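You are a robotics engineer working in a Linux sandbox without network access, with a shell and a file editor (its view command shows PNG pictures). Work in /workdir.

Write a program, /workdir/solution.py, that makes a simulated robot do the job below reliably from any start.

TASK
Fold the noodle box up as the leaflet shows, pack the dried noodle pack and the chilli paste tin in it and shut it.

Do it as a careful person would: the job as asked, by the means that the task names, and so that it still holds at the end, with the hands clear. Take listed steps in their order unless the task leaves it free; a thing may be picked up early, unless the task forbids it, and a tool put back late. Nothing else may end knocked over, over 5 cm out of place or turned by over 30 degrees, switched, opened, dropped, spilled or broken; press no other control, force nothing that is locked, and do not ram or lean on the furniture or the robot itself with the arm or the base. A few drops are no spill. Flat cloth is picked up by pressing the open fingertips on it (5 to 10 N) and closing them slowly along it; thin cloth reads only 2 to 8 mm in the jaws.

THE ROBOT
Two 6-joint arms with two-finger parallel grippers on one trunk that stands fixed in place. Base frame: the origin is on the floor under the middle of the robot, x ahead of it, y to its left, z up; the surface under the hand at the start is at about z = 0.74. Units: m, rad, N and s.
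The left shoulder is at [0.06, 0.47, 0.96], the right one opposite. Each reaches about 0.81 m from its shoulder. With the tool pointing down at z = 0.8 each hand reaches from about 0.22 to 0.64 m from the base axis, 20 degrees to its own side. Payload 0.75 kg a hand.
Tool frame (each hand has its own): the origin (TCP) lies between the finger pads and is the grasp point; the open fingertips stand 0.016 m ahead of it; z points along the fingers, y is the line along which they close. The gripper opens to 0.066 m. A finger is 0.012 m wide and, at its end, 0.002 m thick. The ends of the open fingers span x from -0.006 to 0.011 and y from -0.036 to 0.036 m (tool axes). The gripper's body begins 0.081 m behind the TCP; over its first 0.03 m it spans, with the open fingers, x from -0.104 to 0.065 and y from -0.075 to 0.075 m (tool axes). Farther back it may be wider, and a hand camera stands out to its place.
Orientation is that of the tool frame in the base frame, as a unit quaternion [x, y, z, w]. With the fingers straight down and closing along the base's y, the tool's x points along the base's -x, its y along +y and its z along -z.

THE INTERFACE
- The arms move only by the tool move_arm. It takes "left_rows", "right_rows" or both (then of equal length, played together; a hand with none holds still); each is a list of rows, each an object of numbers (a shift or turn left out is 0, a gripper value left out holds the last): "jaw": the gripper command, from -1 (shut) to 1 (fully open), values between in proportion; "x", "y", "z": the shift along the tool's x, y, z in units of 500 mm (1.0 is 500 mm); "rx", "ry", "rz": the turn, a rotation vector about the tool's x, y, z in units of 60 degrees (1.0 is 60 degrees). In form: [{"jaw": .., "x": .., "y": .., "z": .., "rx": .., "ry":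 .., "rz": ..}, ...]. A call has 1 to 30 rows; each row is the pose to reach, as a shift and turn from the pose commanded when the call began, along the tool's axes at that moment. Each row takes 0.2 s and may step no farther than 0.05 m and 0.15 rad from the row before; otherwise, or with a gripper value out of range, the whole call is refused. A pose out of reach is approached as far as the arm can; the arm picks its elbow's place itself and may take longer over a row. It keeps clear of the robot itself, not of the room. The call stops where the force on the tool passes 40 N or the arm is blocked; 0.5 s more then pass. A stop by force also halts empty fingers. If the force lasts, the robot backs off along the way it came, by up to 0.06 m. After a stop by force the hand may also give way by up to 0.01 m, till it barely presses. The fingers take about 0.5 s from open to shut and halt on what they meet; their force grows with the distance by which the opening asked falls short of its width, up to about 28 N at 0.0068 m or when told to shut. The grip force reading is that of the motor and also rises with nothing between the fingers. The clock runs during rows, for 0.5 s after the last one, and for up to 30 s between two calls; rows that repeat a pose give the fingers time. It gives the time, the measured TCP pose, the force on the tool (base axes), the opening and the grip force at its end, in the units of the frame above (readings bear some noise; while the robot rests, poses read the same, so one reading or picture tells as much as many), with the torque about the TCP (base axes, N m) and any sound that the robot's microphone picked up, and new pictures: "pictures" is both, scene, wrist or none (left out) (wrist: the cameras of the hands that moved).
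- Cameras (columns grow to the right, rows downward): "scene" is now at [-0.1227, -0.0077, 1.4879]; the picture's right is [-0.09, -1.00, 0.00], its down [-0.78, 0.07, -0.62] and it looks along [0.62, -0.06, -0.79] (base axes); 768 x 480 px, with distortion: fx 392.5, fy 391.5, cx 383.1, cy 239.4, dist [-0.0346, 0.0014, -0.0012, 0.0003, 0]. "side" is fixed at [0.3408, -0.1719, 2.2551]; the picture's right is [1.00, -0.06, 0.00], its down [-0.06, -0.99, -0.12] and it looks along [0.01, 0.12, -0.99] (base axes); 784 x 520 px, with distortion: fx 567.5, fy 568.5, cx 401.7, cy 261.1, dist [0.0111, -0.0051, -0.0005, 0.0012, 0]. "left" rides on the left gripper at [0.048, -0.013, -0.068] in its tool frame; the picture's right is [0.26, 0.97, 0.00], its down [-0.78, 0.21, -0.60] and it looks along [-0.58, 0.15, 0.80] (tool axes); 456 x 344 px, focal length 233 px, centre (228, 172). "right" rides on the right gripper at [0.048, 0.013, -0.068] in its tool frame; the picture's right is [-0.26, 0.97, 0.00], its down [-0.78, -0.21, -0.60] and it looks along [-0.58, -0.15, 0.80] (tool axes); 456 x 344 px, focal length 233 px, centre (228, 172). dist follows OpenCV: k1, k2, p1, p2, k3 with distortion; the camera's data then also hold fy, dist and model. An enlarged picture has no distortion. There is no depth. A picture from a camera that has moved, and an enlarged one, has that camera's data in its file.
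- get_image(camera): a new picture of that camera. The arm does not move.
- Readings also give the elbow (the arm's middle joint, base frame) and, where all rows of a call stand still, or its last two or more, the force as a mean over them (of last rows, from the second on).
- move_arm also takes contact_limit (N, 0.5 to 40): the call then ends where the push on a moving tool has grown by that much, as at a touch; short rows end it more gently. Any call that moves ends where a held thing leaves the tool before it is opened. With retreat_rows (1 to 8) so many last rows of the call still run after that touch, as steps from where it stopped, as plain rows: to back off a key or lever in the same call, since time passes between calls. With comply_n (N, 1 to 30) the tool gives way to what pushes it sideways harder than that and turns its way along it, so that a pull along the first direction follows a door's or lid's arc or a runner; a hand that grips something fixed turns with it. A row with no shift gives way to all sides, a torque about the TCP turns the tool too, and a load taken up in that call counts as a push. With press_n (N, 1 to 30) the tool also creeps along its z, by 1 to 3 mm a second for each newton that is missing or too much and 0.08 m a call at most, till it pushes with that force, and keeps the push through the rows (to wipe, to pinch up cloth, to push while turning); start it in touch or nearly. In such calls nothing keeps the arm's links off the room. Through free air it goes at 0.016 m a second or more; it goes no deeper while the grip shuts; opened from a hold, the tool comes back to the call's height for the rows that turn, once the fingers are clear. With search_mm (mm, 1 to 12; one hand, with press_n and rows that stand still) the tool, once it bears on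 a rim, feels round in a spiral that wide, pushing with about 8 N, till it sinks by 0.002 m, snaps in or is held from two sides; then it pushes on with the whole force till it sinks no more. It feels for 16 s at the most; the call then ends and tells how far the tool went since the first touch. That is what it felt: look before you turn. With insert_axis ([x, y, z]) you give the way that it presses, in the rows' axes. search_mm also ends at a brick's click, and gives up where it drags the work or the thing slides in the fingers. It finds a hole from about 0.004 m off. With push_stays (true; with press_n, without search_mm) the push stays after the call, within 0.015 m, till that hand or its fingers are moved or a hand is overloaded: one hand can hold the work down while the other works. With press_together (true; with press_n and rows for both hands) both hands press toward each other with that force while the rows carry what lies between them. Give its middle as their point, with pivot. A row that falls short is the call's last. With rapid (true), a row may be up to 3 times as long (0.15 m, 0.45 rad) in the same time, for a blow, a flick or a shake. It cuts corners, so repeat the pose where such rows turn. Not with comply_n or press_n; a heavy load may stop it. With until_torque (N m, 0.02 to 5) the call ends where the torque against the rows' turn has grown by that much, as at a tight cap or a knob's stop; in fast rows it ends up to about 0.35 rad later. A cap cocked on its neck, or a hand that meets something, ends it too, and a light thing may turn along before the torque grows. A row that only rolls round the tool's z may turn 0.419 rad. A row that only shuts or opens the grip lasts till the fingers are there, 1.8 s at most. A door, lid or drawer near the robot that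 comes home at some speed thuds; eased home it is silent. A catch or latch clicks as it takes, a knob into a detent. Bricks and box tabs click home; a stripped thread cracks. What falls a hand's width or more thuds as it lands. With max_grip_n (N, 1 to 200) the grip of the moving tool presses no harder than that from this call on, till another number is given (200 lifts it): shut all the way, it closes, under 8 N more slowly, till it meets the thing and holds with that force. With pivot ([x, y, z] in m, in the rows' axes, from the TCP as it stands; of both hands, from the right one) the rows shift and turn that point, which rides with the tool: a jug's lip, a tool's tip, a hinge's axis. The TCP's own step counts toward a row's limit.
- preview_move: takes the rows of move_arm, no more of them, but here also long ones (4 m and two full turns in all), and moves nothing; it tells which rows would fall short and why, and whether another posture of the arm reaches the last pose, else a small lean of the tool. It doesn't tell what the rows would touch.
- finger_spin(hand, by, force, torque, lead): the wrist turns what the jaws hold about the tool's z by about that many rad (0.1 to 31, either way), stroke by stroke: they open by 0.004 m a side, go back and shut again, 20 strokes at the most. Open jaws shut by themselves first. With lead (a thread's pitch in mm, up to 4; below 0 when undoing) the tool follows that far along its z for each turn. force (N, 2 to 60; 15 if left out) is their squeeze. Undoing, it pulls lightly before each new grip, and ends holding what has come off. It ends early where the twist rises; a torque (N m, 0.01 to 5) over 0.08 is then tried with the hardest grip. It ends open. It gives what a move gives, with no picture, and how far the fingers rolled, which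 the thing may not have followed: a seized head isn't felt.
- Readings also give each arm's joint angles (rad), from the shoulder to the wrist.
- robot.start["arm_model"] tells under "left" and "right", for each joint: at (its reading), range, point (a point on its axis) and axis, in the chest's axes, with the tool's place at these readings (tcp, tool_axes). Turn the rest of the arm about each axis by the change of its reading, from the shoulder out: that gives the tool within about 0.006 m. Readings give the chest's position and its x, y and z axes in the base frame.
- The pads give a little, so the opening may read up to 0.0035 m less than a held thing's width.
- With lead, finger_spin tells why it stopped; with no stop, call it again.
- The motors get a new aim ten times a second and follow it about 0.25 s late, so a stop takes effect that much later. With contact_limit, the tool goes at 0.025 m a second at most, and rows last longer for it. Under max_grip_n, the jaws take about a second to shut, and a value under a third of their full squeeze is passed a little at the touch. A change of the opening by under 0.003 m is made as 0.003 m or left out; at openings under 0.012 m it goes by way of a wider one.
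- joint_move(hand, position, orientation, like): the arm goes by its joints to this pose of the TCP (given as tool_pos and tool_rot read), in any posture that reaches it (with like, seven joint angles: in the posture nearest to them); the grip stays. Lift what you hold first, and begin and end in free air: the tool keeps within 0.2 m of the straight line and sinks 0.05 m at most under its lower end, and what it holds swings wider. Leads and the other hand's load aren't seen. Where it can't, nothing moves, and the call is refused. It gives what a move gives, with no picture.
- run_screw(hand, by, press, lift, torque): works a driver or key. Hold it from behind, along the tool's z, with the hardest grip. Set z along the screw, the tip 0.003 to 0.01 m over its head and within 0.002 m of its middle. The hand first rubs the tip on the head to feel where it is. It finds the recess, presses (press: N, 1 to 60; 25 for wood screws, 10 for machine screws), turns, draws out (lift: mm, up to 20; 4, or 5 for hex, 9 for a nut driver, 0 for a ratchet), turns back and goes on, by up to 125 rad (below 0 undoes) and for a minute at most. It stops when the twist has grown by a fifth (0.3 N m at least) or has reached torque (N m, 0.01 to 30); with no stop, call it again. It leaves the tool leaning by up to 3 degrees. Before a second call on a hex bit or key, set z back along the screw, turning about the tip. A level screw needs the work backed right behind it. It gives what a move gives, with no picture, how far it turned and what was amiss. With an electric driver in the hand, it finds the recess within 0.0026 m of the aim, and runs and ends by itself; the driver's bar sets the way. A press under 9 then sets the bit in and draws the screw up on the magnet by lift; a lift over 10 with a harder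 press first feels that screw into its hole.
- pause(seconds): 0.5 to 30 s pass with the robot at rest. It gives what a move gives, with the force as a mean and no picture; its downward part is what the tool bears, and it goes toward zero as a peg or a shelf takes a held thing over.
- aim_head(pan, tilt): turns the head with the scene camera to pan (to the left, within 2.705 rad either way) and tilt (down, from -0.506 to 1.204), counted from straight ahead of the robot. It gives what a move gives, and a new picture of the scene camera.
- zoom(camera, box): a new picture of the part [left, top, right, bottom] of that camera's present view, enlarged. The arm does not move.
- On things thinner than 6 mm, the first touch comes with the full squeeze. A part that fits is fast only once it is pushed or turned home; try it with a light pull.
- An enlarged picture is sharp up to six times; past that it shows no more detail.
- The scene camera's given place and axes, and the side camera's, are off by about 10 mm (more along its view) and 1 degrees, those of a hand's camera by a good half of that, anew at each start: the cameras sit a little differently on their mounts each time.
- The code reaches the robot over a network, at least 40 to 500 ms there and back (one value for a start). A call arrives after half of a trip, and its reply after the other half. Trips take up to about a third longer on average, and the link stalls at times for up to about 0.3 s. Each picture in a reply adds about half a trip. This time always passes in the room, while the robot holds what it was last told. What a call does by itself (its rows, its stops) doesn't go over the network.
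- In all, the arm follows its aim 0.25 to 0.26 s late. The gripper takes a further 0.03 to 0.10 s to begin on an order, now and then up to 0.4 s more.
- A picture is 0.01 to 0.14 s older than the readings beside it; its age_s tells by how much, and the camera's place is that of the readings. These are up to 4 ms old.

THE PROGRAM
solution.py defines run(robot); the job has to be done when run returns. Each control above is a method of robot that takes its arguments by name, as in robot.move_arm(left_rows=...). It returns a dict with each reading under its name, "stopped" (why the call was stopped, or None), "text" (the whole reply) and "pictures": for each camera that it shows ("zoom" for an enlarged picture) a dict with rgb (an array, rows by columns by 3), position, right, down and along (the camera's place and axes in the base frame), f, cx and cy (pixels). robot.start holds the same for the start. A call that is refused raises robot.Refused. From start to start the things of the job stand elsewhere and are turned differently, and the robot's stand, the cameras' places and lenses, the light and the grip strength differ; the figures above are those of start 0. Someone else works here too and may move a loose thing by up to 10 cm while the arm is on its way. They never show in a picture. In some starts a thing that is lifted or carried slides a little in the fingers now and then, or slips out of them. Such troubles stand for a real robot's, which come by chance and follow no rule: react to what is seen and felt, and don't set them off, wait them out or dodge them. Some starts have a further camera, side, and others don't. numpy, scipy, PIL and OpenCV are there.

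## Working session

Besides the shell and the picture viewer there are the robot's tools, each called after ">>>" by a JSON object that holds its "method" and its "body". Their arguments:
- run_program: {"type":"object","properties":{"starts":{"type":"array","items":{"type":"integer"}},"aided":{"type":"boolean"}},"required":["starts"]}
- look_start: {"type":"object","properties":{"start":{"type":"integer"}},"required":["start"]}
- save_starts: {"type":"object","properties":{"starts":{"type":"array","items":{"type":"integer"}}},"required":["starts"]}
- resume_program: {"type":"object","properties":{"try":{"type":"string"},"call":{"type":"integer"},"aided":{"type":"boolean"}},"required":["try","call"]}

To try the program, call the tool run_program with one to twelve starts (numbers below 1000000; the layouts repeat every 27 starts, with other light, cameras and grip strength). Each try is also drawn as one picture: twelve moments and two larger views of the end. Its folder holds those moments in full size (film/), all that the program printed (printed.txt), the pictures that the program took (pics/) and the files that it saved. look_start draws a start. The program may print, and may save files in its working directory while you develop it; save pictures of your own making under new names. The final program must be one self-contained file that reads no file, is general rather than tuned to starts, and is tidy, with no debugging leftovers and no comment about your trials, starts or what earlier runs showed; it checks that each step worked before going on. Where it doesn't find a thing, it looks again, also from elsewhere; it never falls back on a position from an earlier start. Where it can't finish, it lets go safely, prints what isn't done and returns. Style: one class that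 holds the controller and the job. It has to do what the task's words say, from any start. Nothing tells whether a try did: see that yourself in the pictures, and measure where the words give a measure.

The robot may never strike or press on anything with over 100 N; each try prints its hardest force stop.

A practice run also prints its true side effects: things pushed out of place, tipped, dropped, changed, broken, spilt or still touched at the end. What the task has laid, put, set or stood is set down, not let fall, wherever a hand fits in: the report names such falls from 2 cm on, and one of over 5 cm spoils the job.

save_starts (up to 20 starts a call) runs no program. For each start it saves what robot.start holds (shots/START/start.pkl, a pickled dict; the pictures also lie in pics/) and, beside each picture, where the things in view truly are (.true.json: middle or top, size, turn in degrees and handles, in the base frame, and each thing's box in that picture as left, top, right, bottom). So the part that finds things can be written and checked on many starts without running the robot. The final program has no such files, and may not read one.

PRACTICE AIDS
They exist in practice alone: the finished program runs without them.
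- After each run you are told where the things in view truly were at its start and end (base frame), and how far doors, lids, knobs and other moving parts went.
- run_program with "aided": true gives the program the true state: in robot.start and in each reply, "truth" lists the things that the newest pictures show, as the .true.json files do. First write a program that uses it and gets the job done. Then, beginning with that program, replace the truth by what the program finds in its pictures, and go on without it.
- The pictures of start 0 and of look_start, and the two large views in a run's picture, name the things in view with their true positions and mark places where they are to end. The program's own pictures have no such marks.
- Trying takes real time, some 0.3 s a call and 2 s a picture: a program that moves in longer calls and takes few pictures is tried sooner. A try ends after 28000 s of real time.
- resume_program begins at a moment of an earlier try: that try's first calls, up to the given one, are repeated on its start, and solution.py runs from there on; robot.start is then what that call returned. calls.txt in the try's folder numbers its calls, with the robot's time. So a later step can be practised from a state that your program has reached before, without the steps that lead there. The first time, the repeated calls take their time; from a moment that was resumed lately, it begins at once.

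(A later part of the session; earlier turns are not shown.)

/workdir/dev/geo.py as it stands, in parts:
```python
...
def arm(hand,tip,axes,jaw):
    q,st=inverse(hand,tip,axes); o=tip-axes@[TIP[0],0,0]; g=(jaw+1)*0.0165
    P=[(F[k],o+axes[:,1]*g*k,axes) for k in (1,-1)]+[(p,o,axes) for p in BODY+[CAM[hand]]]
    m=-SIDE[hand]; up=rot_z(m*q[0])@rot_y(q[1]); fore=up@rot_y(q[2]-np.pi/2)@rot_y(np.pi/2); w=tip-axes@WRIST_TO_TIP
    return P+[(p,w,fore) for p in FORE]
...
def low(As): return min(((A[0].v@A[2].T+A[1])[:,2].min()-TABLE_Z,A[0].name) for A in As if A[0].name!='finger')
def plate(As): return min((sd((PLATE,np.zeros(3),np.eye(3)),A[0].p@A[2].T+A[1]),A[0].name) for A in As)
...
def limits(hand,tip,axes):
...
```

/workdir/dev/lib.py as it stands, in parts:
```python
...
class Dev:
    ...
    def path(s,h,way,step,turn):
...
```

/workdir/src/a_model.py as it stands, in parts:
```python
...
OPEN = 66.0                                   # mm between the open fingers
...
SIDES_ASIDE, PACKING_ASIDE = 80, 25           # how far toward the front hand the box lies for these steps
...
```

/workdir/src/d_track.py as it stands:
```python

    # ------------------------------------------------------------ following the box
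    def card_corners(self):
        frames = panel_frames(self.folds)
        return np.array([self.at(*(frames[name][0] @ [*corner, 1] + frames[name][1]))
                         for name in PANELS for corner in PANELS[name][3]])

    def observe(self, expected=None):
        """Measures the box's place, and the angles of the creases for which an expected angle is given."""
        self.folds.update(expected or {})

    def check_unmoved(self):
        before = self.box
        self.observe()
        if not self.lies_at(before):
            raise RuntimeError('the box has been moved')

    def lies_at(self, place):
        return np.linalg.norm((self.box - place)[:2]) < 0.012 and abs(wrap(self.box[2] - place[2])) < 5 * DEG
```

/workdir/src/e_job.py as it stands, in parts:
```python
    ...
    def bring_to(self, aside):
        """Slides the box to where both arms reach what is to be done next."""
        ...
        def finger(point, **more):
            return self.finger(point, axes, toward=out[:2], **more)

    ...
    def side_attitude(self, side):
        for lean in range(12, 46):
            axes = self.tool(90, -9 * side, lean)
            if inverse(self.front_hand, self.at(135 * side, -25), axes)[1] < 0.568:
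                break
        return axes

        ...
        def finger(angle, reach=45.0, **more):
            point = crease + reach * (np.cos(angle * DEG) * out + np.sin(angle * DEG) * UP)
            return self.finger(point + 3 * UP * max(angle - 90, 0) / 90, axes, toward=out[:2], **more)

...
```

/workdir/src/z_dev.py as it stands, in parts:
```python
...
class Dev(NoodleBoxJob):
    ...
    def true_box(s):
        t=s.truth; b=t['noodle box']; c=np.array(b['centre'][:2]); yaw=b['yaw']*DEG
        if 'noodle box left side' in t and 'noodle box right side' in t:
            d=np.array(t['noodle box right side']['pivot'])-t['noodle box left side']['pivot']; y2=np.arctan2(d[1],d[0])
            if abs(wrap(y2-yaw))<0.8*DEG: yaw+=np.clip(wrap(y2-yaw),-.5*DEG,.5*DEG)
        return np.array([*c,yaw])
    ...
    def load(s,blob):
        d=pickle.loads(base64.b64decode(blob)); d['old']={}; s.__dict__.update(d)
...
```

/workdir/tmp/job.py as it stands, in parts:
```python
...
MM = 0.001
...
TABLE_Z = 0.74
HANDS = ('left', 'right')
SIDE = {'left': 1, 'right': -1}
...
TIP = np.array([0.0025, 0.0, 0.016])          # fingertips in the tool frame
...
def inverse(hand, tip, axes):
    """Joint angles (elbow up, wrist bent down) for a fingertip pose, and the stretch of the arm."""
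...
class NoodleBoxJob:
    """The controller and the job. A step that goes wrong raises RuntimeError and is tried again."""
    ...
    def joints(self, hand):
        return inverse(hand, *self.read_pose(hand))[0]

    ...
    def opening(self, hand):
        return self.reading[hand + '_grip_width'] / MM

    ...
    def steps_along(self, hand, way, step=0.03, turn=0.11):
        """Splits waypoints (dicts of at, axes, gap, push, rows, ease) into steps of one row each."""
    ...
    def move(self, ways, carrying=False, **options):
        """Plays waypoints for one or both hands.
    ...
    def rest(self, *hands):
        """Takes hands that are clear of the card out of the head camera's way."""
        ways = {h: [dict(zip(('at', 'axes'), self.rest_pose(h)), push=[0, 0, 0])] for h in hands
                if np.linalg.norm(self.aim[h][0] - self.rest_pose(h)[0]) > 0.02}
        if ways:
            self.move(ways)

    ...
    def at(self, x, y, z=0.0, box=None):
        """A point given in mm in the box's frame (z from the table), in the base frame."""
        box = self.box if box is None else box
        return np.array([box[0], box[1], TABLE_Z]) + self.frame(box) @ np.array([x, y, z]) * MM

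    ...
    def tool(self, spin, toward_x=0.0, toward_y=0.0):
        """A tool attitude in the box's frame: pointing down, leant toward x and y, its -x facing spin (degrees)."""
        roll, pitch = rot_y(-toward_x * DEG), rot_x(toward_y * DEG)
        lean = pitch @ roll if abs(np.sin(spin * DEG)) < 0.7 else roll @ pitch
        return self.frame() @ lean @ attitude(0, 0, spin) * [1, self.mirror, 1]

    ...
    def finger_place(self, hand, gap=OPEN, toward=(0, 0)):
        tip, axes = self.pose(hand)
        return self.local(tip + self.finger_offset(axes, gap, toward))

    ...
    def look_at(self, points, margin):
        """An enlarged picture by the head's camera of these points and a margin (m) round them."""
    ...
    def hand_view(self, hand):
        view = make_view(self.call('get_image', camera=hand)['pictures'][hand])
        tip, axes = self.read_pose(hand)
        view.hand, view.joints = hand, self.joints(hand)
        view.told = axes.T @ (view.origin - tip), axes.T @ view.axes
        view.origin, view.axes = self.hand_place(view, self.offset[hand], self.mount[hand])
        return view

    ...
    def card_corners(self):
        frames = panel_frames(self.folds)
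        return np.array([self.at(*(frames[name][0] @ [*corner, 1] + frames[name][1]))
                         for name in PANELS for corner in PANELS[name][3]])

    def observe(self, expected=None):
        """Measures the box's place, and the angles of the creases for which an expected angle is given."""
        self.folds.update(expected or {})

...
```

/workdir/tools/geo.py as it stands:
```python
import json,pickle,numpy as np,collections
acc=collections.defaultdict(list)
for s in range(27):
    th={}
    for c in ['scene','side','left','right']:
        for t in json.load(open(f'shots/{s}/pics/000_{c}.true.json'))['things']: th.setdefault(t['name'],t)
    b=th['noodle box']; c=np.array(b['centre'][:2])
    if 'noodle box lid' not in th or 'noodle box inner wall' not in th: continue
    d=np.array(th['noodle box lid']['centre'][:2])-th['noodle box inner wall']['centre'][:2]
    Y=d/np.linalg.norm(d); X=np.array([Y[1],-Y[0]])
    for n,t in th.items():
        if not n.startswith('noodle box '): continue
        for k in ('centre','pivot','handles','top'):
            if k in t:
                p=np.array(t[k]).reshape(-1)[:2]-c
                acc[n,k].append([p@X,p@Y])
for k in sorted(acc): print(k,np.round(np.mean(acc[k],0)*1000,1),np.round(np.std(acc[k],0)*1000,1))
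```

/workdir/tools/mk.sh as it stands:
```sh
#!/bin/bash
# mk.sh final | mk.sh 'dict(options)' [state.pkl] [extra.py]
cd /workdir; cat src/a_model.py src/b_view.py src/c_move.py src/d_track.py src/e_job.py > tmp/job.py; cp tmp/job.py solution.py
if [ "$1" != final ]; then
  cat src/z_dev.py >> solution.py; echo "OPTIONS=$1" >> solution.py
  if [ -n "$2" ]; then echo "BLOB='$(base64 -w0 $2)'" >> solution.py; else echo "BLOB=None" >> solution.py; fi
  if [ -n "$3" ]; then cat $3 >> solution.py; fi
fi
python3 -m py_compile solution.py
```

View /workdir/tmp/sheet.jpg

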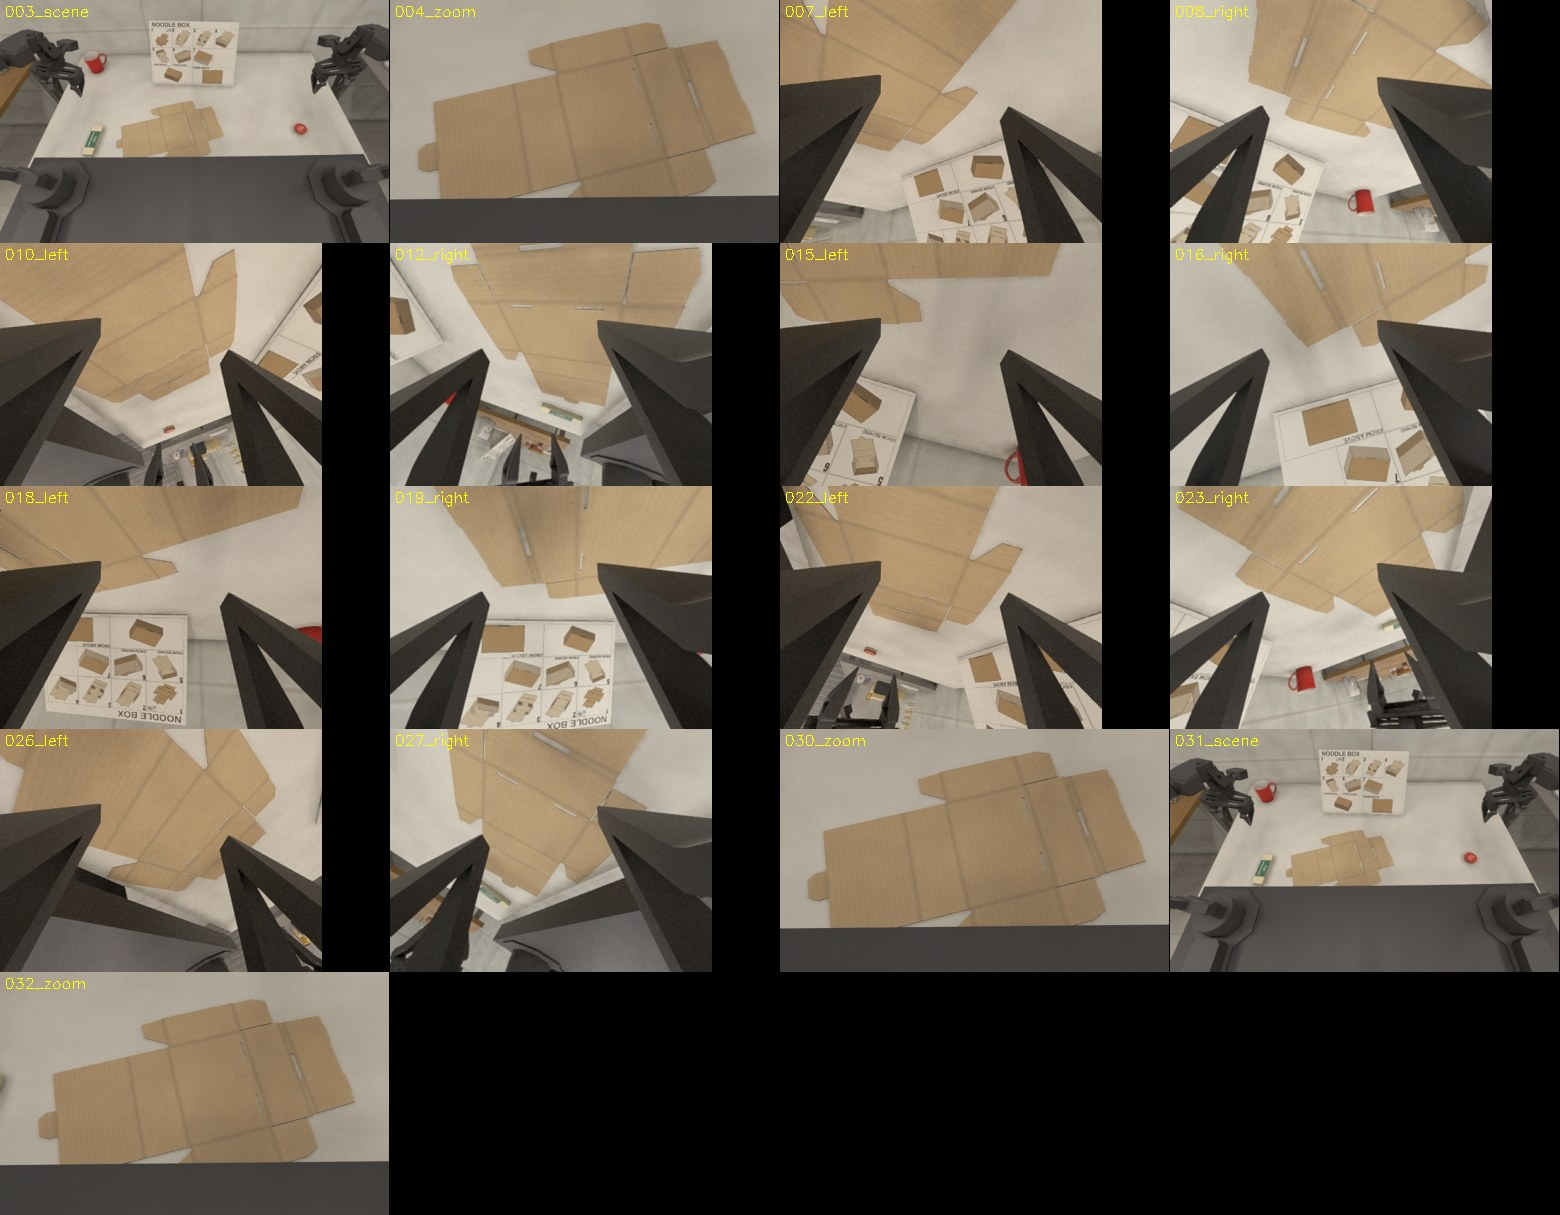

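```bash
cd /workdir && cat > tools/genposes.py <<'E'
import sys,pickle,importlib.util; sys.path.insert(0,'/workdir/dev')
from geo import *
sp=importlib.util.spec_from_file_location('sol','/workdir/tmp/job.py'); M=importlib.util.module_from_spec(sp); sp.loader.exec_module(M)
J=M.NoodleBoxJob.__new__(M.NoodleBoxJob); J.box=np.array([0.415,0.08,np.pi]); J.mirror=1
P=np.array([J.at(*p[:2]/MM) for p in M.FLAT_POINTS])
def cam(hand,tip,axes):
    s=SIDE[hand]; R=np.array([[0.26*s,0.97,0],[-0.78,0.21*s,-0.6],[-0.58,0.15*s,0.8]]).T
    return tip+axes@(np.array([0.048,-0.013*s,-0.068])-TIP),axes@R
import cv2
def visible(hand,tip,axes):
    o,R=cam(hand,tip,axes); d=(P-o)@R; u=d[:,:2]/np.maximum(d[:,2:],1e-3)*233+[228,172]
    x=u[:,0] if hand=='left' else 456-u[:,0]; y=u[:,1]
    ok=(d[:,2]>0)&(x>4)&(x<452)&(y>4)&(y<340)&~((y>100)&(x<150))&~((y>145)&(x>305))
    return ok,u
def feasible(hand,tip,axes):
    q,st=inverse(hand,tip,axes)
    if st>0.575 or not 0.3<q[4]<2.0 or abs(q[5])>2.7 or abs(q[3])>1.8: return False
    A=arm(hand,tip,axes,1)
    if plate(A)[0]<0.025 or low(A)[0]<0.03: return False
    V=np.vstack([a[0].v@a[2].T+a[1] for a in A]); return (V[:,0]-0.7*(V[:,2]-TABLE_Z)).max()<0.575
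def candidates(hand,n,rng):
    out=[]
    while len(out)<n:
        p=(rng.integers(-14,15)*10,rng.integers(-22,6)*10 if hand=='left' else rng.integers(0,29)*10,rng.integers(7,20)*10)
        a=(rng.integers(0,36)*10,rng.integers(-7,8)*5,rng.integers(-9,10)*5)
        tip,axes=J.at(*p),J.tool(*a)
        if visible(hand,tip,axes)[0].sum()>=130 and feasible(hand,tip,axes): out.append(tuple(int(v) for v in (*p,*a)))
    return out
if __name__=='__main__':
    rng=np.random.default_rng(1); R={}
    for hand in HANDS:
        C=candidates(hand,150,rng); Q=np.array([inverse(hand,J.at(*c[:3]),J.tool(*c[3:]))[0] for c in C]); Q=Q/Q.std(0)
        pick=[0]
        for _ in range(19): pick.append(int(np.min(np.linalg.norm(Q[:,None]-Q[pick],axis=2),1).argmax()))
        pick.sort(key=lambda i:Q[i,5]); R[hand]=[C[i] for i in pick]
        W=''
        for a,b in zip(R[hand],R[hand][1:]):
            J.aim={hand:(J.at(*a[:3]),J.tool(*a[3:]))}; J.push={hand:np.zeros(3)}
            for st in J.steps_along(hand,[dict(at=J.at(*b[:3]),axes=J.tool(*b[3:]))]):
                A=arm(hand,st[1],st[2],1); l=limits(hand,st[1],st[2])
                if l or plate(A)[0]<0.012 or low(A)[0]<0.015: W+=f' {a}->{b} {l} {plate(A)[0]:.3f} {low(A)[0]:.3f}\n'; break
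        print(hand,R[hand]); print(W)
    pickle.dump(R,open('/workdir/tmp/poses.pkl','wb'))
E
time python3 tools/genposes.py; python3 - <<'E'
import pickle,sys,types
sys.path.insert(0,'/workdir')
import numpy as np; np.set_printoptions(precision=3,suppress=True,linewidth=170)
for f in ('runs/050_start6/state_1_25.pkl','runs/050_start0/state_1_25.pkl'):
    d=pickle.load(open('/workdir/'+f,'rb')); print(d['offset'],d['mount'],d['head_error'])
E
```

```text
left [(100, -130, 180, 70, -10, 45), (50, -30, 90, 70, 5, 45), (110, -150, 190, 10, -15, 10), (-140, -150, 70, 70, 15, 40), (-110, -100, 190, 40, -10, -10), (20, -220, 100, 110, 35, 40), (50, -70, 90, 70, -10, 10), (10, -210, 70, 30, -30, 0), (140, 40, 180, 50, -35, 0), (130, -140, 190, 160, 20, 10), (30, 50, 170, 180, 10, 40), (100, -100, 180, 210, -15, 40), (-90, -90, 120, 240, 30, 30), (10, 50, 190, 310, -25, 45), (70, -10, 120, 240, -10, 5), (-80, -200, 190, 310, 0, 35), (80, -220, 120, 20, -20, 45), (-60, -210, 80, 10, -20, 40), (140, -70, 140, 220, -30, 10), (90, 0, 110, 250, -25, -30)]

right [(50, 130, 190, 20, 0, 0), (20, 130, 70, 280, 0, -45), (-110, 270, 180, 340, -35, -15), (90, 30, 180, 0, -30, -30), (-40, 40, 150, 280, 0, -40), (-40, 270, 130, 260, 25, -40), (130, 220, 120, 270, 25, -20), (140, 150, 100, 210, -5, -40), (130, 220, 150, 270, -15, -25), (100, 220, 190, 280, -25, 15), (60, 280, 190, 190, -10, -40), (-120, 230, 150, 190, 15, -45), (130, 210, 150, 320, -30, -30), (120, 150, 140, 260, -15, 35), (40, 130, 160, 200, 20, -10), (120, 40, 140, 180, 5, -30), (-30, 280, 110, 40, -15, -45), (140, 0, 130, 150, -10, -5), (140, 50, 150, 160, -25, -20), (-90, 150, 120, 40, 5, -45)]

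{'left': array([ 0.   , -0.006,  0.006, -0.004, -0.012, -0.02 ]), 'right': array([-0.025, -0.012,  0.012,  0.075, -0.02 , -0.025])} {'left': array([-0.012, -0.003, -0.002,  0.007,  0.004,  0.003]), 'right': array([ 0.004,  0.   , -0.006, -0.005, -0.005, -0.002])} [ 0.005 -0.003  0.002 -0.016  0.008 -0.004]
{'left': array([ 0.016,  0.066, -0.085, -0.063, -0.01 , -0.017]), 'right': array([-0.019, -0.004,  0.008, -0.022, -0.037, -0.018])} {'left': array([-0.006,  0.   ,  0.009,  0.008,  0.003,  0.002]), 'right': array([-0.001,  0.006,  0.002, -0.001,  0.008, -0.002])} [ 0.02   0.004  0.005  0.016  0.013 -0.024]
real	0m1.480s
user	0m1.447s
sys	0m0.109s
```

```bash
cd /workdir && python3 - <<'E'
import pickle
R=pickle.load(open('tmp/poses.pkl','rb'))
open('tmp/x.py','w').write(f'''
POSES={[R['left'],R['right']]}
class Cal(Dev):
    data=[]
    def match_flat(s,view,reach):
        m=super().match_flat(view,reach); v=copy.copy(view); v.image=None
        s.data.append(dict(kind='view',view=v.__dict__,match=m,truth=s.true_box(),slack=s.slack.get(view.hand),n=s.n,q=view.hand and s.reading[view.hand+'_joint angles'],F=view.hand and s.reading[view.hand+'_contact_force']))
        return m
    def collect(s):
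        s.bring_to(SIDES_ASIDE); s.observe()
        s.match_flat(s.look_at(s.card_corners(),0.03),20)
        for hand,poses,touch in zip((s.front_hand,s.back_hand),POSES,(
            [(135,-25,s.side_attitude(1)),(-135,-25,s.side_attitude(-1)),(0,-170,s.tool(180,-10,9)),(0,-92,s.tool(90,0,42)),(0,-20,s.tool(180,-15,1)),(70,-70,s.tool(180,0,0))],
            [(-18,-22,s.tool(270,0,-42)),(0,92,s.tool(270,0,-42)),(0,230,s.tool(180,0,-45)),(0,230,s.tool(180,0,10)),(70,130,s.tool(180,0,0)),(-70,140,s.tool(180,-20,0))])):
            for p in poses:
                s.move({{hand:[dict(at=s.at(*p[:3]),axes=s.tool(*p[3:]),gap=OPEN),dict(rows=2)]}})
                s.match_flat(s.hand_view(hand),30)
            s.rest(hand)
            for x,y,axes in touch:
                s.move({{hand:[s.finger((x,y,60),axes,0),s.finger((x,y,12),axes,0),s.finger((x,y,0),axes,0,push=(0,0,-4),rows=4),dict(rows=2)]}})
                s.data.append(dict(kind='touch',hand=hand,joints=s.joints(hand),q=s.reading[hand+'_joint angles'],F=s.reading[hand+'_contact_force'],slack=s.slack[hand],truth=s.true_box(),aim=s.aim[hand],gap=s.opening(hand),z=s.finger_place(hand,0)[2]))
                s.move({{hand:[s.finger((x,y,12),axes,0,rows=3),s.finger((x,y,60),axes,0)]}})
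            s.rest(hand)
        print('touch z',[round(float(d['z'])-2,1) for d in s.data if d['kind']=='touch'],'views',sum(d['match'] is not None for d in s.data if d['kind']=='view'))
        pickle.dump(dict(data=s.data,mirror=s.mirror,offset=s.offset,mount=s.mount,head=s.head_error),open('cal.pkl','wb'))
    def stages(s): return super().stages()[:2]+[('collect',s.collect)]
def run(robot): Cal(robot).run()
''')
E
tools/mk.sh 'dict()' '' tmp/x.py
```

```text
(no output)
```

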